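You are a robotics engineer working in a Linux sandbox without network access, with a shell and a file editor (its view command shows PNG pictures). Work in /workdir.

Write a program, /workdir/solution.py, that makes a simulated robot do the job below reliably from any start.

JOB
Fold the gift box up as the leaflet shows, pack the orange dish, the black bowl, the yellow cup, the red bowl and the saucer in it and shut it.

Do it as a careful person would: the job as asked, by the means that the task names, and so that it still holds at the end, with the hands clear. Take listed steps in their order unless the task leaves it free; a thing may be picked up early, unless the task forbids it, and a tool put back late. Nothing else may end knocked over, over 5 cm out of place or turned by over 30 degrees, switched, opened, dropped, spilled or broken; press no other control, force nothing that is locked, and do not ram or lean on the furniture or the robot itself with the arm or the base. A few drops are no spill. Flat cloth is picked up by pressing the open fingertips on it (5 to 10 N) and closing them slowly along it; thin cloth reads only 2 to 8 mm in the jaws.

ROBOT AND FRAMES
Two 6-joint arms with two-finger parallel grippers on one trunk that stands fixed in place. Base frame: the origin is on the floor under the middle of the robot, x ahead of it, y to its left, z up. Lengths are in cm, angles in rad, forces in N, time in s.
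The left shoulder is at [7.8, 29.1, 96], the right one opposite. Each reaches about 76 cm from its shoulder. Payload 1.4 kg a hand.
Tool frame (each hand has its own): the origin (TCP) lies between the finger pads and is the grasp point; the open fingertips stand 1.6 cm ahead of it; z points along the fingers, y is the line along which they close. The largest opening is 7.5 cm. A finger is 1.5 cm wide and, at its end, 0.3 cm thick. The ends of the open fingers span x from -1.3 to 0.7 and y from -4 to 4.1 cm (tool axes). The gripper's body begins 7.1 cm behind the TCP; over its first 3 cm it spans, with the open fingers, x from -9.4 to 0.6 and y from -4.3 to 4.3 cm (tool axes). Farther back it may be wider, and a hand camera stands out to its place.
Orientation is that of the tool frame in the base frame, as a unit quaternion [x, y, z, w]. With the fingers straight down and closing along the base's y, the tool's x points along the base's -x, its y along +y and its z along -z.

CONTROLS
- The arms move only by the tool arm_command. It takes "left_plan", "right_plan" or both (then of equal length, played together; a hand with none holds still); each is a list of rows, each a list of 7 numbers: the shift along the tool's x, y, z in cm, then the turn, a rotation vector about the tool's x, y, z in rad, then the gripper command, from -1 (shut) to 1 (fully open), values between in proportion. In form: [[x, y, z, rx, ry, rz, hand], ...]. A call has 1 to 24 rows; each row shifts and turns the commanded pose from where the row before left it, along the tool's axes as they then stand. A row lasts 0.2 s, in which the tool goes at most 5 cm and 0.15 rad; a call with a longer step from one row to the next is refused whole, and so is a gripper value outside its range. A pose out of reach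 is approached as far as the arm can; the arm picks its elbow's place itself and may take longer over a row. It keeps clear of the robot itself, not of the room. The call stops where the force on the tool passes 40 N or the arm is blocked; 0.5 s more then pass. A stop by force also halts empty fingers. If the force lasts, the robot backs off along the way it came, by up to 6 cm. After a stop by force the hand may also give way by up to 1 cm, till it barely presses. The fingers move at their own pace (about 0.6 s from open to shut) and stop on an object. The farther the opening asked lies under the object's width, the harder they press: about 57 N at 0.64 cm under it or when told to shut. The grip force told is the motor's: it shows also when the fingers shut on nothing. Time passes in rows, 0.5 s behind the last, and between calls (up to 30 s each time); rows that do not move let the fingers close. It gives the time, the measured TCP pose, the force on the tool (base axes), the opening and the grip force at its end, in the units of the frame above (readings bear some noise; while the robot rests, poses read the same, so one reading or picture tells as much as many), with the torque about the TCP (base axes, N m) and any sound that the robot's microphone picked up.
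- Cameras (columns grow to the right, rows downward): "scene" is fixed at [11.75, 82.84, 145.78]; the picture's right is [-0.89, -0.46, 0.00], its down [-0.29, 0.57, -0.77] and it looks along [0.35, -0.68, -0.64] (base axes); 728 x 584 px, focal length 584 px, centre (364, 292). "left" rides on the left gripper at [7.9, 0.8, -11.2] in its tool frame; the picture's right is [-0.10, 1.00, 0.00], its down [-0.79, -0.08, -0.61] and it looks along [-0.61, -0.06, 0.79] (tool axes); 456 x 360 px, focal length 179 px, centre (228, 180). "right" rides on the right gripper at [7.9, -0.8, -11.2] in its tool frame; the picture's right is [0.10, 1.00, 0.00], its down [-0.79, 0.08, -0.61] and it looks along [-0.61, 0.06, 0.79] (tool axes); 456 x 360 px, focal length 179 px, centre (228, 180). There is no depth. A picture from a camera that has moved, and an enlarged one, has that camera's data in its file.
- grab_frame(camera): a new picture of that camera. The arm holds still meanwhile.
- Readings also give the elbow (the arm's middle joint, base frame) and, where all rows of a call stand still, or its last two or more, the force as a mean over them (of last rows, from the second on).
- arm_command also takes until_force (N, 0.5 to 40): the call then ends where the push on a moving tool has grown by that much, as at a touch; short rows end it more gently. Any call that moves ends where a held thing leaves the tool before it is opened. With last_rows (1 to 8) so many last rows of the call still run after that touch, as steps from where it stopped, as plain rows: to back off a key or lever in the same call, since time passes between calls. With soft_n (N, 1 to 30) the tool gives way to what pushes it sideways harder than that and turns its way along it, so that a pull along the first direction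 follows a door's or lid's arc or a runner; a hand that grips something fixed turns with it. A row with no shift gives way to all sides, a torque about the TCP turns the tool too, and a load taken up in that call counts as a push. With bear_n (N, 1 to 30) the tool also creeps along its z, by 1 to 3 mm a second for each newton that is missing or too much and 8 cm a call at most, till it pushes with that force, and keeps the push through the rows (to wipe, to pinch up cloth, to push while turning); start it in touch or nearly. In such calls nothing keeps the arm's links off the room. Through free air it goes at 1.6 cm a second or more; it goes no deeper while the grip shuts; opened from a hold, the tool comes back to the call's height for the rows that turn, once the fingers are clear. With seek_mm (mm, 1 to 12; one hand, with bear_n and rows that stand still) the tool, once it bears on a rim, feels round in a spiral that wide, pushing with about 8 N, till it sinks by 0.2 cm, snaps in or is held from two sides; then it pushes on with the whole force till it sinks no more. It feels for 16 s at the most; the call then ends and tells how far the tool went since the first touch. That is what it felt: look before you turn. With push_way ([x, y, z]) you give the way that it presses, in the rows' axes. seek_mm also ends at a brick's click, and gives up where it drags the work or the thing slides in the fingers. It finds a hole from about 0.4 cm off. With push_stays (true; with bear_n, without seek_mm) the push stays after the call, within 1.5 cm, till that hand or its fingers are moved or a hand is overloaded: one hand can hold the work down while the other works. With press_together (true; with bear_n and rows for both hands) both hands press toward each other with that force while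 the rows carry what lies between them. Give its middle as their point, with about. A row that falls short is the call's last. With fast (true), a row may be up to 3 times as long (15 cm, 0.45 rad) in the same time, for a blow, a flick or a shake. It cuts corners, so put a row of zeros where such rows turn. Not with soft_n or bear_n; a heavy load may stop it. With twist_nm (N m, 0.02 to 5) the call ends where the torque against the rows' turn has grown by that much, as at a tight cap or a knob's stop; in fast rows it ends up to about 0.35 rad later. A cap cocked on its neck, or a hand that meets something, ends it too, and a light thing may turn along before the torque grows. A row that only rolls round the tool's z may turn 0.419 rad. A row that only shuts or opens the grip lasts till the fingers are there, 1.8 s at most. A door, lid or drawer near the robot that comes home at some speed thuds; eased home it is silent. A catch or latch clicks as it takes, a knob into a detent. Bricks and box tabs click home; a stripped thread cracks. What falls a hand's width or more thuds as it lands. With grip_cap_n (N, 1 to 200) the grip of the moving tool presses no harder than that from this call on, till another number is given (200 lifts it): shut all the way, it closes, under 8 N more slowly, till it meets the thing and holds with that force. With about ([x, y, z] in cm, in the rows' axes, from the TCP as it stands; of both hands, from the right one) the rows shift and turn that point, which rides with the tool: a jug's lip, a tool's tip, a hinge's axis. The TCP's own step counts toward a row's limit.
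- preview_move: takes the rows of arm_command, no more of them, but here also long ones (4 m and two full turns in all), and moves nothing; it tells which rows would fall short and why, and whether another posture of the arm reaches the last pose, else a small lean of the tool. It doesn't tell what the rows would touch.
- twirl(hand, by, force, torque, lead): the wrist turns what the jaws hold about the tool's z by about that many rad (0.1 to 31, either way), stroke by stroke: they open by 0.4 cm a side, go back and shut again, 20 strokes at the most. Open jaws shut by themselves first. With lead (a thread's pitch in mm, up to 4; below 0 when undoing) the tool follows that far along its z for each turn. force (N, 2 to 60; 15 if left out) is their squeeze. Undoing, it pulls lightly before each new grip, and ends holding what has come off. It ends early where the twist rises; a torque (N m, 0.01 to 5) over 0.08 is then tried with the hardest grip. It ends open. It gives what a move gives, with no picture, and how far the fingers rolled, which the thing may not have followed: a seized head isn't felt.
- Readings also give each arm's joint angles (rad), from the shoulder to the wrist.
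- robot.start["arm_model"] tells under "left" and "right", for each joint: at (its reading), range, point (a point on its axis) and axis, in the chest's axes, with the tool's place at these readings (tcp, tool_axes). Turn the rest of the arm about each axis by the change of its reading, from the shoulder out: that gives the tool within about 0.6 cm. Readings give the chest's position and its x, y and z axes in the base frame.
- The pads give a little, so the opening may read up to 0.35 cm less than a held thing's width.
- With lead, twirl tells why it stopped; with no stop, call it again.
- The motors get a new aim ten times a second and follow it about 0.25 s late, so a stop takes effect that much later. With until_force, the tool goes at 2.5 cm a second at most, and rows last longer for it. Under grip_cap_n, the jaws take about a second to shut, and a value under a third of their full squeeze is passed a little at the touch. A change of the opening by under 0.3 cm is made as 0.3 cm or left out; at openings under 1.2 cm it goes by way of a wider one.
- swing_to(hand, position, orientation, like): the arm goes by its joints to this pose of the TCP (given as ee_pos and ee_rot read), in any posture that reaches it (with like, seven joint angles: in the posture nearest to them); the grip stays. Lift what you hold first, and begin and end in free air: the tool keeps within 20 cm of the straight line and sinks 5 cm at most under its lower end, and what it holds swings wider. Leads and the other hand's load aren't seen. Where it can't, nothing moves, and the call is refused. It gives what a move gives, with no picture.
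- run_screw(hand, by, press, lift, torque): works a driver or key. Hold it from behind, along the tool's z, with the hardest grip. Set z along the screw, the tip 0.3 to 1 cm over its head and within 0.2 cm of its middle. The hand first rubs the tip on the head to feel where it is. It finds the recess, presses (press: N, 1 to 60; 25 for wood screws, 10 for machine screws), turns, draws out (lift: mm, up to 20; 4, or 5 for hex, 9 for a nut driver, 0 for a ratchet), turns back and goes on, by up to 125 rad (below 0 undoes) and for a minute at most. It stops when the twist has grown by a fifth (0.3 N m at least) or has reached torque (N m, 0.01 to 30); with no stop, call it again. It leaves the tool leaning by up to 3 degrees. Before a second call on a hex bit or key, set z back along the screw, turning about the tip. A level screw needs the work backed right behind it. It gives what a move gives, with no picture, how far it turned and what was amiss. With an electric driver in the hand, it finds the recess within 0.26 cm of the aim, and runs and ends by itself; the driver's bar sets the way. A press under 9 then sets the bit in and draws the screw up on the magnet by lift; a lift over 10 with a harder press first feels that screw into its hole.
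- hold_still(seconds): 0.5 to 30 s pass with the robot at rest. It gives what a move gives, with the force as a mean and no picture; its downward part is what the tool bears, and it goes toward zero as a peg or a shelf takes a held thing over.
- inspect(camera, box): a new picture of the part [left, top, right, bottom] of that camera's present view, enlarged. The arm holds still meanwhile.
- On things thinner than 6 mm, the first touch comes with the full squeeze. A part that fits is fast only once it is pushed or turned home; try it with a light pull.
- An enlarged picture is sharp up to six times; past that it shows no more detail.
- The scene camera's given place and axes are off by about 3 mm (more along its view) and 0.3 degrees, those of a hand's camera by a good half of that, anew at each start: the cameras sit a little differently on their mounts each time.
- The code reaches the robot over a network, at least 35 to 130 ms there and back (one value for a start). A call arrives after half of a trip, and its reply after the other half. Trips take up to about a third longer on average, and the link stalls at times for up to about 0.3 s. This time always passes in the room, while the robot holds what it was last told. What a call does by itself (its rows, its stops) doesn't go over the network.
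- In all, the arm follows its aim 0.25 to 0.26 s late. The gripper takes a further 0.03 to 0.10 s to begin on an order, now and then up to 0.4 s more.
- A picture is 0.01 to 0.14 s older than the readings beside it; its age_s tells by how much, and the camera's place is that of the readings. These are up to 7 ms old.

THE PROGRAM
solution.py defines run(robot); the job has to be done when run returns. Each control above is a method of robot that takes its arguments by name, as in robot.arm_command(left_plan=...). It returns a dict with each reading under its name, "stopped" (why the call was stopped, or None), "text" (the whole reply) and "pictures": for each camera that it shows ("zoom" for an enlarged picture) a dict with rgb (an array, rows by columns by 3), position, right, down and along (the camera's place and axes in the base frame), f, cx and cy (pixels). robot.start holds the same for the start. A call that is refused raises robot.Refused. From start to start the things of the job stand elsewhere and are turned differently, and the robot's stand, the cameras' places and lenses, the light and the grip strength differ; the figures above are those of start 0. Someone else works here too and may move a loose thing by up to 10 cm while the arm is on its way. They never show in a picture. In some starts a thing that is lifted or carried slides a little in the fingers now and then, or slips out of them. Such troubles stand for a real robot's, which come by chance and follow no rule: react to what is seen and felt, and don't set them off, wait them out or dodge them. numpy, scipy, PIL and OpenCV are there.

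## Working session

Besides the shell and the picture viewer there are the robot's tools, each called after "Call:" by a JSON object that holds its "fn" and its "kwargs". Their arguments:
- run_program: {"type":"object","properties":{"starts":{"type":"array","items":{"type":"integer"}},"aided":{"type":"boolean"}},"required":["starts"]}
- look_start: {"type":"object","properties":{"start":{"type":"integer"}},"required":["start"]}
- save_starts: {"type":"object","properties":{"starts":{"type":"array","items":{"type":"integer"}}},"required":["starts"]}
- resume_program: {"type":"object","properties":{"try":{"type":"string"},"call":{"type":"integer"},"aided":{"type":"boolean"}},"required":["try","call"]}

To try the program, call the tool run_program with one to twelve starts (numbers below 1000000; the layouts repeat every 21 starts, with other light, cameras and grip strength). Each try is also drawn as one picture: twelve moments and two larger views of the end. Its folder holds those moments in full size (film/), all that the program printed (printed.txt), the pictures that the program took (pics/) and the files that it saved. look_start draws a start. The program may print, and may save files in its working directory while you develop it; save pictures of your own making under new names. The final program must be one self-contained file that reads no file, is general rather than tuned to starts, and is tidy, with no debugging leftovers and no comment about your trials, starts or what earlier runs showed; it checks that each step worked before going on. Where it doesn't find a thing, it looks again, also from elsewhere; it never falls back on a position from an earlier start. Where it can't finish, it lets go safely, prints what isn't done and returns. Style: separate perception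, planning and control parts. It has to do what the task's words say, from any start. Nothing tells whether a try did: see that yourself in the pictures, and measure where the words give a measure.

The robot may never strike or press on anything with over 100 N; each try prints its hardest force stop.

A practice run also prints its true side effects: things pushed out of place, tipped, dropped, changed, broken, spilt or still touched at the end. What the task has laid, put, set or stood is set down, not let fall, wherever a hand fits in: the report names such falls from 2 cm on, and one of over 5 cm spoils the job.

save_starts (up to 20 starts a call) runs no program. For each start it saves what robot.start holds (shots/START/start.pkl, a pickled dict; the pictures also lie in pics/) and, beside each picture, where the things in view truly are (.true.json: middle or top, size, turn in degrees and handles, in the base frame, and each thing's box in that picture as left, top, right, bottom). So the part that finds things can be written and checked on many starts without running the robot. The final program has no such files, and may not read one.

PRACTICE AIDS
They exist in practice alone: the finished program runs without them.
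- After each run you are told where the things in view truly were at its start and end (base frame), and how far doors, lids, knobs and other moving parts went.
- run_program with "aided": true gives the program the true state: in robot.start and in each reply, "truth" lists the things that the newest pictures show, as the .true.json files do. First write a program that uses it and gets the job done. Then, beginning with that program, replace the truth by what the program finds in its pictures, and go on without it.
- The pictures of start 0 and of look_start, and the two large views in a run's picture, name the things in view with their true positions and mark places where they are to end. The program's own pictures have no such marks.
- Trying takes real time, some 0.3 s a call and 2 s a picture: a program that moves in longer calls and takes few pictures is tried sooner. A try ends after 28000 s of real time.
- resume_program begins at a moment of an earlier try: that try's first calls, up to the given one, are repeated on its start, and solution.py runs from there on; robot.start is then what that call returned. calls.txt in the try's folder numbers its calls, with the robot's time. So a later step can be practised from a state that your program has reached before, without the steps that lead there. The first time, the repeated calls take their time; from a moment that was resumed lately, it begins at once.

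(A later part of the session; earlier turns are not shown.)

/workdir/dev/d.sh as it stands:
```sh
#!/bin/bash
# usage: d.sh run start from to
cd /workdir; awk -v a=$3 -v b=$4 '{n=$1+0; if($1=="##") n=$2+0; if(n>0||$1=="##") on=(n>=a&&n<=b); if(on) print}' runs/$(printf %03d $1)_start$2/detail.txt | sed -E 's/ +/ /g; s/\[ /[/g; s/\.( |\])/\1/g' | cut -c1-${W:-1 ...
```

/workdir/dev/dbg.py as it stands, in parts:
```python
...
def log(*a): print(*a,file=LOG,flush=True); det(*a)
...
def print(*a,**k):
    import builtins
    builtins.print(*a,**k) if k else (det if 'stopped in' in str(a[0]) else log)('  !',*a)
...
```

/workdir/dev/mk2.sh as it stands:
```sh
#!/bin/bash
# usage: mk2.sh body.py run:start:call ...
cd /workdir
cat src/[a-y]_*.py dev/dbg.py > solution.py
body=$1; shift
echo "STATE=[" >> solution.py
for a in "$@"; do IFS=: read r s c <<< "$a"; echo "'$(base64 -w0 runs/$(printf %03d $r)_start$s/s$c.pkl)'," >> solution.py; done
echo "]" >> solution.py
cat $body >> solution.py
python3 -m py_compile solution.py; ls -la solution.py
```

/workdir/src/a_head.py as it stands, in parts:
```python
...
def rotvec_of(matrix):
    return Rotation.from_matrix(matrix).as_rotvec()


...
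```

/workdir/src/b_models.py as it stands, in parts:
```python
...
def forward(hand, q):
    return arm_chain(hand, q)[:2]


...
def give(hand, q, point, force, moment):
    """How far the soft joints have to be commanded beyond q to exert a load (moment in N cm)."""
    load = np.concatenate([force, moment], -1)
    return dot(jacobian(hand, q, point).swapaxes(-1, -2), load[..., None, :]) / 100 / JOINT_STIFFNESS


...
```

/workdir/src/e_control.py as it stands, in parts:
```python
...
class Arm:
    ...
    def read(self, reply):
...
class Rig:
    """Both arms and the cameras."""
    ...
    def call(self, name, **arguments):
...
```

```bash
cd /workdir; ls runs/083_start35 | head -30 | tr '\n' ' '; tail -8 runs/083_start35/calls.txt | cut -c1-400; dev/d.sh 83 35 391 397; grep -h -m1 "left the tool" runs/0*/printed.txt runs/0*/log.txt | sort | uniq -c | sort -rn | head -5 | cut -c1-400
```

```text
calls.txt detail.txt film film.png log.txt o0371.jpg o0375.jpg pics printed.txt s369.pkl solution.py v0371.pkl v0375.pkl 390 896.2 s grab_frame
391 898.0 s arm_command
392 898.1 s grab_frame
393 900.0 s arm_command
394 902.0 s arm_command
395 902.0 s grab_frame
396 904.7 s arm_command
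397 904.7 s grab_frame
 391 r at [0 -6.2 4.1] goal [0 -6.3 3.9] drot [1 -0 -0] F [0 1 -8] o 3.04 3.4 3.3 0.12 W8
 391 l at [-0 17 0.3] goal [-0 17 0.3] drot [0 -0 -0] F [0 -0 -16] o 0.0 40.6 1.4 0.02 W14
 392 5.5 fw84 wt79 iw47 nfe89 ffe91 tilt0 c-0.1,-0.2,0.1 y-6.2/-6.3 z4.1/3.9 o3.04 S3 F1,-8
 393 STOP row 5 (right hand): the held thing left the tool; t
 394 r at [-1.6 -5.8 2.5] goal [0 -6.4 3.2] drot [-2 -0 2] F [3 -3 10] o 2.46 1.2 1.8 0.06 W4
 394 l at [0.1 16.9 0.3] goal [-0 17 0.3] drot [0 -0 1] F [-0 -0 -17] o 0.0 40.1 2.6 0.03 W14
 395 6 fw89 wt97 iw54 nfe90 ffe90 tilt0 c-1.2,0.1,0.1 y-5.8/-6.4 z2.5/3.2 o2.46 S1 F-3,10
 396 r at [-1.8 -6.8 2.4] goal [-0 -7.8 2.4] drot [2 1 1] F [4 -4 8] o 1.91 49.8 2.0 0.10 W8
 396 l at [0.1 17 0.3] goal [-0 17 0.3] drot [0 -0 1] F [-0 0 -16] o 0.0 40.2 1.5 0.01 W11
 397 7 fw89 wt94 iw66 nfe90 ffe90 tilt1 c-1.2,0.2,0.3 y-6.8/-7.8 z2.4/2.4 o1.91 S50 F-4,8
      1 86 STOP stopped in row 4 (right hand): the held thing left the tool; the commanded 
      1 55 STOP stopped in row 9 (right hand): the held thing left the tool; the commanded pose is now the measured one
      1 537 STOP stopped in row 9 (left hand): the held thing left the tool; the commanded p
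      1 535 STOP stopped in row 4 (right hand): the held thing left the tool; the commanded 
      1 507 STOP stopped in row 7 (right hand): the held thing left the tool; the commanded 
```

```bash
cd /workdir; cp tmp/x15.py tmp/x16.py; cat >> tmp/x16.py <<'E'
def cmp(rig,tag):
    a=rig.arms['right']
    inf=a.q + a.sag - give(a.hand, a.q, a.read_pose[0], a.wrench[:3], 100 * a.wrench[3:])
    p=forward(a.hand,inf)
    log('      ',rig.robot.n,tag,'read',a.read_pose[0].round(2),'W',a.wrench.round(2),'inf-read',(p[0]-a.read_pose[0]).round(2),'aim-read',(a.aim_pose[0]-a.read_pose[0]).round(2),'rot',np.degrees(rotvec_of(p[1]@a.aim_pose[1].T)).round(1),'sag',(a.sag*1000).round())
_p2=Rig.play
def p2(self,plans,**k):
    try: _p2(self,plans,**k)
    except Setback as e:
        cmp(self,'STOP'); self.call('grab_frame',camera='left'); cmp(self,'after'); self.call('hold_still',seconds=1); cmp(self,'after2')
        raise
    if 'right' in plans: cmp(self,'ok')
Rig.play=p2
def pk(*a): pass
E
dev/mk2.sh tmp/x16.py 80:35:369
```

```text
-rw-r--r-- 1 agent agent 345138 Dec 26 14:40 solution.py
```

Call:
{"fn": "resume_program", "kwargs": {"try": "080_start35", "call": 369, "aided": true}}

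```text
start 35: the program ran to its end; ended at 907 s after 20 calls; force stops 0; side effects: market front is still touched; market inner is still touched; market lid is still touched; market does not stay where it was left; picture: runs/084_start35/film.png
truly, at the start (base frame, cm): gift box middle [48.1, -16.6, 74.1], turned -16.0 degrees; orange dish middle [37.0, -42.9, 74.9], turned 39.0 degrees; gift box inside top [48.1, -16.4, 74.3], turned -16.0 degrees; black bowl middle [43.7, -51.9, 75.0], turned 136.0 degrees; yellow cup middle [45.1, -41.3, 75.1], turned -38.0 degrees; red bowl middle [59.2, 31.5, 75.0], turned -141.0 degrees; saucer middle [36.8, 18.1, 74.8], turned -75.0 degrees; gift box left front ear middle [34.7, -24.5, 74.1], turned to -0.0 degrees (shut 90.0, open 0.0); gift box inner wall middle [43.5, -32.9, 74.1], turned to -0.0 degrees (shut 90.0, open 0.0); gift box wall top middle [44.3, -30.2, 74.1], turned to -0.0 degrees (shut 90.0, open 0.0); gift box front wall middle [45.1, -27.4, 74.1], turned to -0.0 degrees (shut 90.0, open 0.0); gift box left back ear middle [40.7, -2.9, 74.1], turned to 0.0 degrees (shut 90.0, open 0.0); gift box left side middle [37.7, -13.7, 74.1], turned to -0.0 degrees (shut 90.0, open 0.0); gift box left lid wing middle [44.7, 7.5, 74.1], turned to 0.0 degrees (shut 90.0, open 0.0); gift box right front ear middle [55.4, -30.3, 74.1], turned to -0.0 degrees (shut 90.0, open 0.0); gift box back wall middle [51.1, -5.7, 74.1], turned to -0.0 degrees (shut 90.0, open 0.0)
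truly, at the end (base frame, cm): gift box middle [35.9, -0.8, 74.3], turned 0.0 degrees; orange dish middle [37.0, -42.9, 74.9], turned 39.0 degrees; gift box inside top [35.9, -0.6, 74.4], turned 0.0 degrees; black bowl middle [43.7, -51.9, 75.0], turned 136.0 degrees; yellow cup middle [45.1, -41.3, 75.1], turned -38.0 degrees; red bowl middle [59.2, 31.5, 75.0], turned -141.0 degrees; saucer middle [44.8, 46.0, 74.8], turned 165.0 degrees; gift box inner wall middle [35.9, -7.9, 77.1], turned to 67.5 degrees (shut 90.0, open 0.0); gift box front wall middle [35.9, -9.4, 77.0], turned to 89.0 degrees (shut 90.0, open 0.0); gift box wall top middle [35.9, -9.1, 79.5], turned to 93.3 degrees (shut 90.0, open 0.0); gift box left front ear middle [30.7, -9.1, 77.0], turned to 89.6 degrees (shut 90.0, open 0.0); gift box lid middle [35.8, 21.2, 74.1], turned to 0.0 degrees (shut 90.0, open 0.0); gift box back wall middle [35.8, 10.5, 74.1], turned to 0.9 degrees (shut 90.0, open 0.0); gift box right back ear middle [41.2, 7.9, 76.7], turned to 85.1 degrees (shut 90.0, open 0.0); gift box right lid wing middle [45.5, 21.5, 74.2], turned to 0.4 degrees (shut 90.0, open 0.0); gift box left back ear middle [30.5, 7.8, 76.7], turned to 85.2 degrees (shut 90.0, open 0.0)
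truly, parts that move: gift box left front ear turns from 90 (shut) to 0 (open) degrees: -0 at the start, -0 to 94.1 on the way, 89.6 at the end; gift box inner wall turns from 90 (shut) to 0 (open) degrees: -0 at the start, -0 to 67.5 on the way, 67.5 at the end; gift box wall top turns from 90 (shut) to 0 (open) degrees: -0 at the start, -0 to 96.5 on the way, 93.3 at the end; gift box front wall turns from 90 (shut) to 0 (open) degrees: -0 at the start, -0 to 89 on the way, 89 at the end; gift box left back ear turns from 90 (shut) to 0 (open) degrees: 0 at the start, 0 to 85.3 on the way, 85.2 at the end; gift box left side turns from 90 (shut) to 0 (open) degrees: -0 at the start, -0 to -0 on the way, -0 at the end; gift box left lid wing turns from 90 (shut) to 0 (open) degrees: 0 at the start, 0 to 0.3 on the way, 0.3 at the end; gift box right front ear turns from 90 (shut) to 0 (open) degrees: -0 at the start, -0 to 104.6 on the way, 89.6 at the end
```

```bash
cd /workdir; cat runs/084*/log.txt | sed -E 's/ +/ /g'
```

```text
 374 ok read [ 37.52 -17.68 86.04] W [-3.4 0.7 1.3 -0.07 0. 0.02] inf-read [0.44 0.66 0.42] aim-read [-1.85 0.72 -0.17] rot [-0.9 -6.1 -0.6] sag [ 40. -41. 35. 24. 13. 14.]
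 376 ok read [ 37.73 -17.57 83.32] W [-5.5 0.7 1.2 -0.08 -0.06 -0.04] inf-read [1.61 0.56 0.45] aim-read [-2.02 0.59 -0.15] rot [-0.6 -8.3 -0.1] sag [ 35. -33. 30. 27. 10. 7.]
 377 ok read [ 37.71 -17.74 80.42] W [ 0.9 -0.1 1.8 0.04 0.07 0.03] inf-read [-2.32 0.33 -0.04] aim-read [-2.18 0.28 -0.39] rot [-0.8 -0.1 0.4] sag [ 30. -45. 47. 16. 15. 7.]
 378 ok read [ 37.38 -11.04 80.79] W [ 2.7 -3. -1.1 0. 0.1 0.02] inf-read [-3.26 1.29 1.07] aim-read [-2.01 1.08 0.79] rot [1.5 4.1 0.7] sag [ 27. -39. 48. 20. 13. 5.]
 379 ok read [ 37.32 -10.01 80.96] W [ 0.4 -3.8 -2.3 -0.02 -0.08 0.01] inf-read [-2.36 1.61 1.65] aim-read [-1.94 1.4 1.03] rot [ 2.7 2.8 -0. ] sag [ 27. -39. 48. 20. 13. 5.]
 380 ok read [37.32 -9.38 80.94] W [-1.8 -2.5 1.2 0.17 -0.1 0.07] inf-read [-1.24 0.61 0.23] aim-read [-1.98 0.53 0.13] rot [ 1.4 -0.9 -0.7] sag [ 27. -39. 48. 20. 13. 5.]
 381 ok read [37.33 -8.98 80.81] W [-3.6 -1.8 5.2 0.25 0. 0.03] inf-read [ 0.05 -0.34 -0.84] aim-read [-2.67 -0.56 -1.89] rot [ 2.2 -6.2 -0.5] sag [ 27. -39. 48. 20. 13. 5.]
 382 ok read [37.3 -8.58 80.66] W [-3.7 -1.4 7.6 0.3 -0.08 0.08] inf-read [-0.22 -0.92 -1.43] aim-read [-2.78 -1.29 -2.29] rot [ 1.9 -5.4 -1. ] sag [ 27. -39. 48. 20. 13. 5.]
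 383 ok read [37.31 -8.63 80.15] W [-3.8 -0.9 7.9 0.24 -0.04 0. ] inf-read [-0. -0.93 -1.37] aim-read [-2.92 -1.6 -2.27] rot [ 3. -6.1 -0.5] sag [ 27. -39. 48. 20. 13. 5.]
 384 ok read [37.29 -8.48 79.71] W [-3.5 -1.6 9.4 0.13 -0.09 0.03] inf-read [-0.28 -0.48 -1.46] aim-read [-2.8 -1.18 -2.3 ] rot [ 3. -5.3 -0.5] sag [ 27. -39. 48. 20. 13. 5.]
 385 STOP read [37.18 -8.1 78.5 ] W [ 0.7 -0.1 -0.3 0.08 0.04 -0.03] inf-read [-2.29 -0.24 0.49] aim-read [0. 0. 0.] rot [-2. 1.8 1.6] sag [ 27. -39. 48. 20. 13. 5.]
 386 after read [37.18 -8.1 78.5 ] W [ 0.7 -0.1 -0.3 0.08 0.04 -0.03] inf-read [-2.29 -0.24 0.49] aim-read [0. 0. 0.] rot [-2. 1.8 1.6] sag [ 27. -39. 48. 20. 13. 5.]
 387 after2 read [37.19 -8.11 78.49] W [ 0.9 -0.3 -0.6 0.08 0.04 0.01] inf-read [-2.39 -0.12 0.59] aim-read [-0.01 0.01 0.01] rot [-1.7 2. 1.4] sag [ 27. -39. 48. 20. 13. 5.]
 388 ok read [35.65 -8.38 78.19] W [ 4.1 1.6 1.8 0.05 0.13 -0.02] inf-read [-4.8 -1.99 0.01] aim-read [-0.42 -0.45 -0.34] rot [-4.5 6.8 2. ] sag [ 27. -39. 48. 20. 13. 5.]
 389 ok read [35.44 -8.45 78.18] W [-2.5 -3.7 6.5 1.12 0.06 -0.2 ] inf-read [-0.23 -0.52 -0.8 ] aim-read [-0.6 -1.18 -1.43] rot [ 0.6 -4.1 0.9] sag [ 27. -39. 48. 20. 13. 5.]
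369 Tuck iw r(0.0,1.0,0.0) 38s 37,-0,0(e1.6) fw 33/89 wt 56±4/93 iw 15/68 
end 389 t907 wall 52
```

```bash
cd /workdir; cat dev/off.py; cat > tmp/sag.py <<'E'
exec(open('/workdir/dev/off.py').read())
import glob,sys
for s in sys.argv[2:]:
    fs=sorted(glob.glob(f'runs/{sys.argv[1]}_start{s}/s[0-9]*.pkl'),key=lambda f:int(f.split('/s')[-1][:-4]))
    print('start',s)
    for f in fs[1:36:3]:
        n,_,job=pickle.loads(zlib.decompress(open(f,'rb').read()))
        print(n,*[(a.sag*1000).round().astype(int).tolist() for a in job.arms.values()])
E
python3 tmp/sag.py 080 35 19 31; grep -c RESYNC runs/080_*/detail.txt; grep -c bigsag runs/080_*/detail.txt | tr '\n' ' '; grep -n "JOINT_SLACK =\|JOINT_STIFFNESS =" src/b_models.py
```

```text
exec(open('/workdir/dev/lib.py').read())
RAD=math.radians
def st(b,**k):
    for n,v in k.items():
        for name in NAMES:
            if (''.join(w[0] for w in name.split()) if ' ' in name else name)==n: b=b.folded(name,RAD(v))
    return b
def sty(w): return w and (w.hand,[x if isinstance(x,str) else round(float(x),2) for x in w.style if np.ndim(x)==0],w.holder and (np.round(w.holder.style[0],1),np.degrees(w.holder.style[1]).round(),round(D(w.holder.style[2]))))
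def fmap(pl,op,b,places):
    best={h:np.full(len(places.rows),-9.) for h in HANDS}
    for w in pl.ways(op,b):
        m=pl.way_margin(w,places); ok=np.flatnonzero(m>np.maximum(0,best[w.hand]))
        if len(ok):
            sub=Places(places.rows[ok])
            for g in w.goals:
                for q in sub.postures(w.hand,g): m[ok]=np.minimum(m[ok],platform_margin(arm_balls(w.hand,q,g.opening)))
        best[w.hand]=np.maximum(best[w.hand],m)
    return best
XS=np.arange(32,55,3); YS=np.arange(12,-25,-4); YAWS=(-30,-15,0,15,30)
def showmaps(pl,ops):
    places=Places([(x,y,RAD(a)) for x in XS for a in YAWS for y in YS])
    maps=[]
    for op,b in ops:
        m=fmap(pl,op,b,places); maps.append((f'{type(op).__name__} {op.name} {D(op.peak):.0f}',m))
    return maps
def pr(tag,l,r=None):
    print(tag)
    ch=np.where(l>.3,np.where(r>.3,'B','L'),np.where(r>.3,'R',np.where(np.maximum(l,r)>0,'+','.'))) if r is not None else l
    for x,row in zip(XS,ch.reshape(len(XS),len(YAWS),-1)): print(x,' '.join(''.join(c) for c in row))
import types,zlib
_m=sys.modules.setdefault('sol',types.ModuleType('sol'))
for _k,_v in list(globals().items()):
    if isinstance(_v,type): setattr(_m,_k,_v)
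def state(run,n): return pickle.loads(zlib.decompress(open(glob.glob(f'/workdir/runs/{run:03d}_*/s{n}.pkl')[0],'rb').read()))[2]
DN=['orange dish','black bowl','yellow cup','red bowl','saucer']
def firsts():
    out=pickle.load(open('/workdir/tmp/first.pkl','rb'))
    for views,b,oks in out.values():
        for v in views: v.log=np.log(cv2.GaussianBlur(v.rgb.astype(np.float32), (0, 0), 0.7) + 6)
    return out
start 35
12 [1, 12, -2, -3, -6, -2] [-2, -7, 10, -8, -3, 0]
54 [-3, -1, -6, 0, 2, 0] [3, 4, -2, -3, 1, -2]
90 [6, 9, 0, -7, -19, 7] [-1, -4, 1, 1, -1, -5]
119 [6, 9, 0, -7, -19, 7] [4, -13, 9, -1, 30, -2]
165 [6, 9, -37, 14, -1, 13] [26, -10, 44, -12, -10, 15]
205 [3, 5, -35, 14, -18, 13] [14, 0, 10, 16, 19, 13]
242 [5, -26, -12, 19, 1, 10] [24, 0, 15, 14, 18, 14]
290 [8, -21, -12, 22, -1, 14] [26, -23, 25, 34, 10, 19]
343 [5, -13, -16, 13, 9, 10] [40, -50, 43, 23, 13, 16]
448 [0, 11, -20, 28, -4, -1] [3, 9, -14, 14, -9, 4]
503 [-3, 2, -24, 31, -15, 3] [-5, 2, -22, 21, 2, -2]
631 [0, 2, -28, 21, -6, 4] [-2, -8, -8, 13, -1, -3]
start 19
10 [0, 0, 0, 0, 0, 0] [-1, -4, -1, 3, 2, -4]
54 [-6, 2, -8, 2, 1, 6] [-6, 10, -7, 0, -18, -4]
90 [2, 9, 2, -2, -14, 5] [-2, -5, 3, 3, 5, -3]
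123 [-5, 2, -12, 3, -1, 0] [-7, 8, -7, 4, -3, -9]
164 [1, 6, -10, 9, 0, -1] [-4, 5, -2, 1, -16, 4]
196 [-2, 6, 6, -4, -7, 4] [-4, 5, -2, 1, -16, 4]
232 [-7, 4, 0, -4, -3, -5] [-6, 13, -5, 4, -10, -2]
288 [-1, 4, 3, -8, -1, -4] [-3, -7, 8, -7, 1, -1]
339 [-1, 4, -11, 3, 2, 1] [-7, -5, -4, 7, -7, -3]
394 [-4, 9, 7, -6, -14, -3] [-2, -2, -10, 4, -1, 6]
431 [-3, -2, 6, -4, -2, 1] [-9, 3, -2, 9, 4, -7]
462 [-4, -14, 19, -10, -2, -6] [-9, 3, -2, 9, 4, -7]
start 31
15 [3, 1, 3, -2, 3, 1] [0, 4, -1, -3, 3, -1]
53 [2, 6, -5, 3, 6, 7] [2, 4, -13, 10, 1, 0]
99 [2, 6, -5, 3, 6, 7] [3, -12, -1, -3, 13, 6]
140 [-4, 7, -5, 1, -9, 4] [-1, -6, 3, -4, 0, 4]
178 [-7, 0, -12, 6, 0, 2] [-5, 6, -10, 6, -4, -5]
222 [-5, 11, -10, 1, -2, 1] [-3, 4, -9, 4, -2, -2]
270 [1, 3, -12, 4, 4, 5] [3, -5, -1, -2, -1, 3]
330 [7, 15, -13, 0, 2, 4] [0, -9, 6, -7, -4, -3]
377 [-5, 13, -33, 15, 0, 7] [-12, -5, 14, -6, -6, -8]
416 [-2, 18, -40, 20, -2, 6] [-12, -5, 14, -6, -6, -8]
451 [9, 2, -4, 1, -15, 9] [-4, -5, 4, -1, -9, -3]
483 [-3, 4, -16, 9, -2, -1] [-12, 4, 5, -2, -4, -6]
runs/080_start19/detail.txt:0
runs/080_start20/detail.txt:7
runs/080_start24/detail.txt:5
runs/080_start26/detail.txt:4
runs/080_start27/detail.txt:1
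runs/080_start28/detail.txt:0
runs/080_start29/detail.txt:2
runs/080_start31/detail.txt:0
runs/080_start32/detail.txt:17
runs/080_start35/detail.txt:18
runs/080_start38/detail.txt:1
runs/080_start39/detail.txt:9
runs/080_start19/detail.txt:0 runs/080_start20/detail.txt:13 runs/080_start24/detail.txt:9 runs/080_start26/detail.txt:6 runs/080_start27/detail.txt:1 runs/080_start28/detail.txt:0 runs/080_start29/detail.txt:0 runs/080_start31/detail.txt:2 runs/080_start32/detail.txt:28 runs/080_start35/detail.txt:13 runs/080_start38/detail.txt:1 runs/080_start39/detail.txt:6 8:JOINT_STIFFNESS = vec(80, 80, 80, 10, 10, 10)               # N m / rad
9:JOINT_SLACK = vec(4.0, 17.0, 6.0, 11.0, 8.5, 5.0) / 1000    # lag that friction causes
```

```bash
cd /workdir; grep -n "^## .*Swing\|^## .*Raise" runs/080_start32/detail.txt runs/080_start29/detail.txt | cut -c1-170; W=140 dev/d.sh 80 32 188 243 | grep -v " look "; python3 tmp/sag.py 080 32 29 39| head -40
```

```text
runs/080_start32/detail.txt:96:## 130 Swing nfe r(0.7,1.0,1.6) ((0, 17), array([0., 0., 0.]), np.float64(3.141592653589793))
runs/080_start32/detail.txt:116:## 158 Swing ffe r(-0.7,1.0,-1.2) ((0, 25), array([0., 0., 0.]), np.float64(1.0471975511965976))
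runs/080_start32/detail.txt:126:## 174 Swing nbe r(-0.7,-1.0,-1.7) ((0, 25), array([-0.38,  0.  ,  0.  ]), np.float64(3.141592653589793))
runs/080_start32/detail.txt:166:## 225 Swing fbe l(0.7,-1.0,1.2) ((-5, -12.3), array([ 0.27, -0.27,  0.  ]), np.float64(2.0943951023931953))
runs/080_start32/detail.txt:182:## 243 Raise iw r(1.5,1.0,0.3) ((0, 4), array([0., 0., 0.]), np.float64(3.141592653589793))
runs/080_start29/detail.txt:98:## 122 Swing nfe r(0.7,1.0,1.6) ((0, 17), array([0., 0., 0.]), np.float64(3.141592653589793))
runs/080_start29/detail.txt:134:## 174 Swing ffe r(-0.7,1.0,-1.2) ((0, 25), array([0., 0., 0.]), np.float64(1.0471975511965976))
runs/080_start29/detail.txt:147:## 198 Swing nbe r(-0.7,-1.0,-1.7) ((0, 25), array([-0.38,  0.  ,  0.  ]), np.float64(3.141592653589793))
runs/080_start29/detail.txt:165:## 220 Swing nbe l(-0.7,-1.0,-1.6) ((0, -12.3), array([0.38, 0.  , 0.  ]), np.float64(3.141592653589793))
runs/080_start29/detail.txt:200:## 266 Swing fbe l(0.7,-1.0,1.2) ((5, -12.3), array([0.38, 0.  , 0.  ]), np.float64(3.141592653589793))
runs/080_start29/detail.txt:211:## 283 Raise iw r(1.5,1.0,0.0) ((0, 4), array([0., 0., 0.]), np.float64(3.141592653589793))
 189 r at [-4.1 8.3 9.3] goal [-4 8.4 9.5] drot [0 0 -0] F [-0 -0 4] o 2.73 0.1 1.2 0.02 W3
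 190 RESYNC l [21 51 71 -74 96 -11]
 191 NOFIT hand sh0.27/40/14 44,-7,5(e2.1) iw 15 nbe 88±10/77 fs 82/85
 192 NOFIT scene sh0.28/26/4 44,-7,5(e2.1) iw 15 nbe 88±10/77 fs 82/85
 193 NOFIT hand sh0.29/52/2 44,-7,5(e2.1) iw 15 nbe 88±10/77 fs 82/85
## 194 Park rb l(0.0,0.0) None
 198 spot red bowl 0.97 [57.3 27.4 74 ] ([57.8, 27.0, 75.0], 0)
 200 spot red bowl 0.97 [57.3 27.1 74 ] ([57.8, 27.0, 75.0], 0)
 201 l at [6.2 38.1 1.2] goal [6.5 38.1 1.1] drot [0 1 -0] F [0 -0 -3] o 7.38 0.1 2.8 0.06 W8
 202 spot red bowl 0.98 [57.4 27 74.1] ([57.8, 27.0, 75.0], 0)
 203 l at [6.6 37.9 2.4] goal [6.6 38 2 ] drot [-0 0 0] F [0 -0 -2] o 7.4 0.1 0.9 0.02 W9
 204 l at [6.7 37.9 2.1] goal [6.6 38 2 ] drot [0 0 -0] F [0 0 0] o 4.75 2.9 1.0 0.02 W2
 206 bigsag l [7 -36 41 -10 8 5]
 207 bigsag l [7 -32 46 -15 6 4]
 209 l at [-12 57.4 2.2] goal [-12.2 57.5 1.9] drot [-0 -0 -0] F [-0 1 -6] o 4.7 16.1 2.0 0.02 W8
 210 l at [-11.9 57.2 2.1] goal [-12 57.4 2.2] drot [0 0 -0] F [-0 0 -1] o 6.3 0.1 1.0 0.04 W2
 212 spot red bowl 0.98 [43.1 50 74 ] ([43.5, 49.5, 75.0], 0)
194 Park rb l(0.0,0.0) 52s 43,-9,-12(e0.5) at [-12.1 57.6 0 ] want [-12.2 57.5] true [-11.6 57.2 1 ] tilt 0 
## 212 Drag box r(2.1) ((0, 18), array([0., 0., 0]), np.float64(3.141592653589793))
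 216 l at [-0 17.8 0.6] goal [-0 18 0.3] drot [0 -0 0] F [0 0 -9] o 0.0 0.1 4.5 0.06 W17
 220 r at [0 -11.8 0.4] goal [-0 -12 0.3] drot [0 0 0] F [0 -0 -10] o 0.0 36.9 3.5 0.09 W13
 221 r at [4.7 0.7 0.3] goal [5.5 2.4 0.3] drot [-3 2 0] F [2 5 -12] o 0.0 36.6 3.4 0.05 W12
 221 l at [-4.8 30.8 0.5] goal [-5.6 30.2 0.3] drot [1 -1 0] F [-2 2 -15] o 0.0 0.1 3.4 0.10 W11
 222 r at [5 1.2 0.3] goal [6.3 4 0.3] drot [-5 4 0] F [2 6 -12] o 0.0 36.7 4.2 0.09 W16
 222 l at [-5 31.1 0.5] goal [-6.5 29.7 0.3] drot [2 -2 0] F [-3 1 -14] o 0.0 0.1 3.5 0.10 W11
212 Drag box r(2.1) 31s 47,2,6(e0.1) want [47 4 10] yaw/6.0 
## 225 Swing fbe l(0.7,-1.0,1.2) ((-5, -12.3), array([0.27, -0.27, 0 ]), np.float64(2.0943951023931953))
 229 r at [-4.8 -12.2 0.4] goal [-5 -12.3 0.3] drot [0 -0 0] F [0 0 -15] o 0.0 36.4 8.6 0.27 W17
 233 STOP row 4 (left hand): the held thing left the tool; th
 234 l at [3.9 4.4 3.4] goal [5.9 4.8 3.5] drot [1 3 -0] F [-0 0 2] o 0.2 54.2 1.3 0.04 W8
 235 l at [5.4 4.8 3.4] goal [8 5.1 3.5] drot [0 3 -0] F [0 0 -1] o 0.2 53.9 0.8 0.03 W2
 236 l at [5.9 4.9 3.5] goal [8.5 5 3.5] drot [0 2 -0] F [0 0 0] o 0.2 53.8 0.8 0.03 W4
 238 l at [3.3 8.6 9.2] goal [4 8.4 9.5] drot [1 0 1] F [-0 0 3] o 2.73 0.2 1.0 0.02 W7
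 239 RESYNC r [27 118 -35 166 105 -34]
 240 NOFIT hand sh0.27/45/6 47,2,6(e2.0) iw 15 nbe 78/77 fs 82/85 ffe 91/86 fbe 88±10/79
 241 NOFIT scene sh0.06/9/3 47,2,6(e2.0) iw 15 nbe 78/77 fs 82/85 ffe 91/86 fbe 88±10/79
 242 NOFIT hand sh0.18/22/2 47,2,6(e2.0) iw 15 nbe 78/77 fs 82/85 ffe 91/86 fbe 88±10/79
225 Swing fbe l(0.7,-1.0,1.2) 39s 49,3,21(e0.6) fbe 88/79 nofit[240, 241, 242]
## 243 Raise iw r(1.5,1.0,0.3) ((0, 4), array([0., 0., 0]), np.float64(3.141592653589793))
243 Raise iw r(1.5,1.0,0.3) 45s 49,3,20(e0.5) fw 46/50 wt 8±4/4 iw 24±3/18 fbe 88/79 
start 32
12 [0, 0, 0, 0, 0, 0] [2, -3, 1, -10, 1, 1]
52 [3, 0, -1, 4, -10, 0] [-4, -5, -2, 5, -1, 0]
94 [-2, -4, 2, 3, -2, 8] [-4, 6, 6, -2, -15, -5]
130 [4, -4, -2, -3, 0, 6] [-4, 6, 6, -2, -15, -5]
174 [6, -4, 0, -2, -3, 3] [1, -19, 21, -8, -3, -3]
225 [13, -11, 13, -5, 16, 12] [3, -4, -3, 1, 0, 3]
283 [-3, 1, 2, -10, 8, 0] [4, -14, 13, -3, 17, 14]
353 [0, -3, -10, 11, 6, 2] [-1, -7, -12, 17, 6, 3]
390 [0, 4, -28, 19, -6, 6] [8, 5, -15, 14, 8, 11]
433 [-2, -14, -5, -2, 30, -3] [8, 5, -15, 14, 8, 11]
471 [0, -15, -14, 2, 33, -1] [8, 5, -15, 14, 8, 11]
502 [7, 3, 5, -26, 19, 15] [5, 1, -13, 22, 10, 0]
start 29
18 [2, 2, -7, -4, -1, 3] [-3, -3, 10, -5, -10, 3]
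52 [1, 4, -5, 1, -10, 0] [-3, 1, -2, -1, -1, -5]
83 [-3, -8, 6, 4, 2, -1] [-7, 10, -10, 5, 0, -8]
111 [-3, -5, 10, -3, 5, -3] [-7, 10, -10, 5, 0, -8]
161 [-1, 13, -12, 0, 0, -7] [1, -2, -4, 2, -2, -5]
220 [0, -10, 6, 4, 15, 2] [-1, 11, -8, 10, -7, -5]
266 [3, -5, 6, -5, -2, -1] [18, 5, -10, 18, -8, 18]
321 [-5, -8, 4, -5, 1, -7] [20, -2, -3, 11, 5, 27]
392 [4, 5, -28, 21, -7, -2] [-3, 26, -16, 9, 0, -7]
424 [2, -5, -10, 23, -5, 1] [4, 20, -7, 0, 4, 6]
457 [2, 21, -27, 17, 0, 2] [1, 7, -11, 3, -3, -1]
494 [-6, 3, -16, 12, -12, -2] [-1, 19, -13, 11, 5, -2]
start 39
16 [-2, -2, -9, 10, 1, -2] [-1, -1, 5, 1, 4, -1]
51 [-1, -10, 7, -4, 5, 0] [0, 12, -9, 6, 4, -2]
92 [-2, -12, 19, -8, 2, -5] [-1, 5, 3, -4, 3, -5]
134 [0, -9, 9, -6, -5, -5] [-5, 2, 4, -6, -10, -1]
166 [-1, -5, 4, 5, -1, -7] [-5, 2, 4, -6, -10, -1]
211 [4, -4, 2, -7, 2, 0] [3, 7, -11, 7, 1, 5]
261 [-2, -9, 20, -18, 1, -5] [-4, 6, -13, 3, 3, -2]
312 [0, -4, 7, -10, 4, -4] [2, -4, -2, -1, 3, 5]
394 [6, 17, -34, 31, 10, 8] [0, 2, -13, 2, -8, 8]
430 [-3, 15, -36, 39, -5, 3] [-10, 9, 7, -1, -5, -2]
464 [7, 2, 8, 18, 0, -5] [-10, 9, 7, -1, -5, -2]
495 [-3, -14, -7, 44, 13, -11] [-10, 5, -3, 1, -2, -8]
```

```bash
cd /workdir; cat > tmp/rs.py <<'E'
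import re,glob,sys,collections
C=collections.Counter()
for d in sorted(glob.glob(f'runs/{sys.argv[1]}_*')):
    for t in open(d+'/detail.txt').read().split('## ')[1:]:
        h=t.split('\n')[0].split(); hand=h[3][0]; holder=h[4]!='None'
        stop=len(re.findall('STOP.*left the tool',t)); R=re.findall(r'RESYNC (\w) \[(.*?)\]',t)
        o=any(r[0]!=hand for r in R); w=any(r[0]==hand for r in R)
        C[h[1],holder,bool(stop),'other' if o else '', 'own' if w else '']+=1
        if h[1] in('Swing','Lift','Push','Shut') and stop: print(d[-2:],h[:4],re.findall(r'(\d+) STOP (.*?):',t),R,re.findall(r'\n\d+ '+h[1]+r'.*',t)[0][20:70])
for k in sorted(C): print(k,C[k])
E
python3 tmp/rs.py 080
```

```text
26 ['672', 'Shut', 'lid', 'l(-3.0,-1.0,0.0,-0.6)'] [('688', 'row 3 (right hand)')] [('l', '  2.  14. -52.  24.   3.   4.')] ,-1.0,0.0,-0.6) 69s 32,11,-8(e0.6) bw 87 lid 92/94
27 ['209', 'Swing', 'ffe', 'r(-0.7,1.0,-1.2)'] [('217', 'row 4 (right hand)')] [('l', ' -8.  68.  69. -48. -45.   9.')] 7,1.0,-1.2) 33s 43,-11,-23(e0.7) ffe 90/82  
29 ['198', 'Swing', 'nbe', 'r(-0.7,-1.0,-1.7)'] [('206', 'row 4 (right hand)')] [('l', ' 15.  33.  40. -60.  89. -24.')] 7,-1.0,-1.7) 59s 40,-3,-12(e0.4) nbe 70/71  nofit[
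29 ['220', 'Swing', 'nbe', 'l(-0.7,-1.0,-1.6)'] [('228', 'row 4 (left hand)')] [('r', ' 27.  57.  24.  11. 116. -18.')] 7,-1.0,-1.6) 34s 39,-3,-21(e0.4) nbe 79/81  
32 ['174', 'Swing', 'nbe', 'r(-0.7,-1.0,-1.7)'] [('184', 'row 4 (right hand)')] [('l', ' 21.  51.  71. -74.  96. -11.')] 7,-1.0,-1.7) 43s 43,-9,-12(e0.5) nbe 77/77  nofit[
32 ['225', 'Swing', 'fbe', 'l(0.7,-1.0,1.2)'] [('233', 'row 4 (left hand)')] [('r', ' 27. 118. -35. 166. 105. -34.')] ,-1.0,1.2) 39s 49,3,21(e0.6) fbe 88/79  nofit[240,
32 ['736', 'Shut', 'lid', 'l(0.0,-1.0,0.0,-0.8)'] [('752', 'row 3 (right hand)')] [] -1.0,0.0,-0.8) 70s 47,0,9(e0.4) bw 13±3 lid 27±3  
38 ['218', 'Swing', 'ffe', 'r(-0.7,1.0,-1.2)'] [('228', 'row 4 (right hand)')] [('l', ' -8.  74.  30.  41. -56.   4.')] 7,1.0,-1.2) 38s 41,-3,-10(e0.9) ffe 90/83  
('Bend', False, False, '', '') 58
('Bend', False, False, '', 'own') 3
('Bend', False, True, '', '') 2
('Break', True, False, '', '') 12
('Break', True, False, '', 'own') 1
('Drag', True, False, '', '') 48
('Drag', True, False, '', 'own') 2
('Drag', True, False, 'other', '') 1
('Drag', True, True, 'other', '') 1
('Draw', False, False, '', '') 5
('Flatten', False, False, '', '') 78
('Flatten', False, False, '', 'own') 2
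('Flatten', False, True, '', '') 2
('Flatten', False, True, '', 'own') 1
('Lift', True, False, '', '') 14
('Pack', False, False, '', '') 54
('Pack', False, False, '', 'own') 2
('Pack', False, False, 'other', '') 1
('Park', False, False, '', '') 14
('Park', False, False, 'other', '') 1
('Prise', False, False, '', '') 112
('Prise', False, False, '', 'own') 2
('Push', True, False, '', '') 11
('Raise', True, False, '', '') 10
('Raise', True, False, '', 'own') 2
('Seat', False, False, '', '') 10
('Seat', False, False, 'other', '') 1
('Shut', True, False, '', '') 17
('Shut', True, False, '', 'own') 6
('Shut', True, True, '', '') 1
('Shut', True, True, '', 'own') 1
('Slide', False, False, '', '') 33
('Swing', True, False, '', '') 36
('Swing', True, False, '', 'own') 3
('Swing', True, False, 'other', '') 4
('Swing', True, True, 'other', '') 6
('Tuck', True, False, '', '') 9
('Tuck', True, True, '', '') 18
('Tuck', True, True, '', 'own') 2
```

```bash
cd /workdir; W=150 dev/d.sh 80 35 90 262 | grep -v " look \|spot" | awk '/^##/{p=($3=="Flatten")} p||/RESYNC|STOP/' | head -70; dev/d.sh 80 39 312 352 | grep -v " l at" | tail -22
```

```text
 97 STOP row 18 (right hand): the force on the tool passed i
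 100 RESYNC r [1 13 -58 39 30 -8]
## 109 Flatten fs r(0.0,1.0,0.0,0.6) None
 113 r at [4.1 0.2 0.3] goal [4.3 -0 0.3] drot [0 -0 0] F [0 -0 -19] o 7.41 0.0 5.8 0.07 W20
 114 STOP row 24 (right hand): the held thing left the tool; 
 115 r at [4 0.5 0.4] goal [4.3 -0 0.4] drot [2 1 -0] F [-3 -0 -15] o 1.17 0.0 8.3 0.22 W21
 118 r at [2.8 -0.5 5.5] goal [2.7 -0 6.1] drot [-0 1 -0] F [-1 1 8] o 6.83 0.0 2.1 0.06 W3
109 Flatten fs r(0.0,1.0,0.0,0.6) 31s 37,-2,-40(e0.3) fs 68/71 
## 119 Flatten fs r(0.0,1.0,0.2,0.6) None
 120 RESYNC r [13 -12 -17 24 72 -5]
 125 r at [3.7 -0.2 0.4] goal [3.8 0 0.4] drot [-0 -0 0] F [0 -0 -17] o 7.49 0.1 6.3 0.15 W21
 127 STOP row 2 (right hand): the held thing left the tool; t
 128 r at [3.6 -0.1 0.5] goal [3.8 0 0.5] drot [1 1 0] F [-4 -0 -14] o 1.25 0.0 7.9 0.22 W20
 131 r at [2.5 -1.7 5.5] goal [2.3 -0.9 6.2] drot [-1 2 -1] F [-1 -0 9] o 7.22 0.0 2.2 0.07 W2
119 Flatten fs r(0.0,1.0,0.2,0.6) 33s 35,0,-43(e0.4) fs 73/77 
 133 RESYNC r [10 -93 -9 13 16 19]
 163 RESYNC r [11 -11 50 -13 -1 6]
## 179 Flatten fs r(0.0,1.0,0.0,0.5) None
 182 RESYNC r [29 -17 70 -28 -12 16]
 185 r at [3.1 0.1 0.3] goal [3.3 -0 0.3] drot [0 0 0] F [0 -0 -18] o 7.49 0.1 7.7 0.14 W22
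 186 r at [4.1 0.2 0.4] goal [3.3 -0 0.4] drot [2 -1 -0] F [-7 0 -11] o 1.48 3.5 10.9 0.33 W15
 189 r at [2.2 -0.6 5.9] goal [2.1 -0 6.2] drot [-1 -1 -0] F [-1 1 5] o 7.45 0.0 1.5 0.02 W2
179 Flatten fs r(0.0,1.0,0.0,0.5) 38s 35,-4,-6(e0.2) fs 78/78 
## 205 Flatten ns l(0.0,1.0,0.3,0.5) None
 212 l at [-4.5 -0.1 0.5] goal [-4.3 0 0.5] drot [-0 -0 -1] F [-0 0 -17] o 7.41 0.1 7.2 0.25 W19
 214 l at [-5.8 0.1 0.8] goal [-4.3 0 0.6] drot [0 4 1] F [4 1 -18] o 1.64 5.5 7.1 0.19 W21
 216 l at [-3.7 1.7 6.1] goal [-3.1 1.7 6.1] drot [-0 1 0] F [1 1 1] o 6.51 0.0 1.9 0.03 W2
205 Flatten ns l(0.0,1.0,0.3,0.5) 33s 38,-4,-1(e0.3) ns 76/80 
## 217 Flatten fs l(0.0,-1.0,0.0,0.5) None
 218 RESYNC l [-6 34 -87 36 -2 5]
 223 l at [3.2 -0.2 0.6] goal [3.1 -0 0.3] drot [-0 -0 -0] F [0 0 -21] o 7.45 0.0 7.3 0.14 W24
 225 l at [4.4 -0.6 1 ] goal [3.1 -0 0.4] drot [-2 -2 0] F [-5 -0 -16] o 1.17 7.3 10.2 0.33 W17
 228 l at [1.9 0.6 5.9] goal [1.8 -0 6.2] drot [1 0 0] F [-0 -1 2] o 7.49 0.1 2.5 0.03 W3
217 Flatten fs l(0.0,-1.0,0.0,0.5) 31s 36,-4,-3(e0.2) fs 79/79 
## 242 Flatten ns r(0.0,-1.0,-0.3,0.5) None
 248 r at [-3.4 -0.2 0.4] goal [-3.1 -0 0.5] drot [-0 0 0] F [-0 -0 -16] o 7.41 0.0 8.1 0.25 W20
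 250 r at [-5.2 -0.6 0.7] goal [-3.1 -0 0.6] drot [-2 5 -1] F [4 -0 -19] o 1.87 6.3 6.9 0.21 W19
 253 r at [-2.4 -1.6 6.1] goal [-1.9 -1.7 6.1] drot [1 1 0] F [1 -1 1] o 7.49 0.0 0.9 0.02 W4
242 Flatten ns r(0.0,-1.0,-0.3,0.5) 42s 38,-0,-0(e0.2) ns 80/82 
 331 r at [-0.7 -8.8 2.9] goal [-0 -7.8 0.2] drot [-1 2 -0] F [0 2 -12] o 1.1 10.7 3.4 0.03 W15
 332 r at [-0.6 -7.1 3.5] goal [-0 -7.8 0.2] drot [2 2 0] F [1 1 -11] o 0.26 18.1 3.8 0.04 W15
 333 r at [-0.3 -8.2 2.4] goal [-0 -7.8 0.2] drot [-1 0 0] F [0 2 -6] o 1.74 3.5 2.9 0.01 W12
 334 r at [-0.1 -7 3.1] goal [-0 -7.8 0.2] drot [2 -0 0] F [1 0 -7] o 0.22 56.7 3.4 0.03 W15
 335 r at [-0.3 -8.6 2.2] goal [-0 -7.8 2.8] drot [-2 0 0] F [0 1 4] o 2.22 1.4 1.6 0.04 W2
 336 r at [-0.3 -7.5 2.9] goal [-0 -7.8 2.8] drot [1 1 -0] F [1 -1 1] o 0.46 6.9 0.8 0.02 W3
 337 r at [-0.2 -7.4 3.1] goal [-0 -7.8 0.9] drot [1 1 -0] F [1 1 -17] o 0.46 6.5 5.7 0.07 W22
 338 r at [-0.1 -8.1 2.6] goal [-0 -7.8 2.8] drot [0 0 0] F [0 0 2] o 2.16 0.4 1.1 0.02 W1
 339 r at [-0.1 -7 3 ] goal [-0 -7.8 2.8] drot [2 -0 0] F [0 -1 0] o 0.26 13.4 1.0 0.04 W5
 340 r at [-0 -7 3.2] goal [-0 -7.8 0.9] drot [2 0 0] F [0 1 -21] o 0.26 13.9 7.0 0.10 W25
 341 r at [-0.2 -8.5 2.4] goal [-0 -7.8 2.8] drot [-1 1 0] F [0 1 1] o 2.18 0.8 1.5 0.03 W4
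 342 r at [-0.1 -7.1 3 ] goal [-0 -7.8 2.8] drot [2 0 0] F [0 -1 1] o 0.24 29.0 0.7 0.02 W1
 343 r at [-0.3 -7 2.9] goal [-0 -7.8 0.9] drot [2 1 0] F [1 0 -26] o 0.24 28.9 8.3 0.12 W31
 344 r at [-0.3 -8.3 2.4] goal [-0 -7.8 2.8] drot [-1 0 -0] F [0 0 3] o 2.22 0.4 1.4 0.03 W2
 345 r at [-0.1 -7.8 8.2] goal [-0 -7.8 8.8] drot [1 -0 -0] F [1 -1 8] o 2.64 0.1 1.4 0.01 W7
 347 look hand sh0.77/150/24 44,1,-9(e0.4) fw 38±4/56 wt 36±6/31 iw 42±6/10
 348 look scene sh0.81/127/11 44,2,-9(e0.4) fw 39±4/56 wt 36±6/31 iw 42±6/10
 350 bigsag r [2 13 -22 41 24 0]
 351 look hand sh0.92/216/3 44,2,-9(e0.3) fw 49/50 wt 29±10/31 iw 17±3/11
312 Tuck iw r(0.0,1.0,0.0) 97s 44,2,-9(e0.3) fw 49/50 wt 29±10/31 iw 17±3/11 
## 351 Tuck iw r(-1.5,1.0,0.0) ((0, 17), array([0., 0., 0]), np.float64(3.141592653589793))
351 Tuck iw r(-1.5,1.0,0.0) 79s 44,2,-9(e0.4) fw 90/90 wt 81/81 iw 98/98 
```

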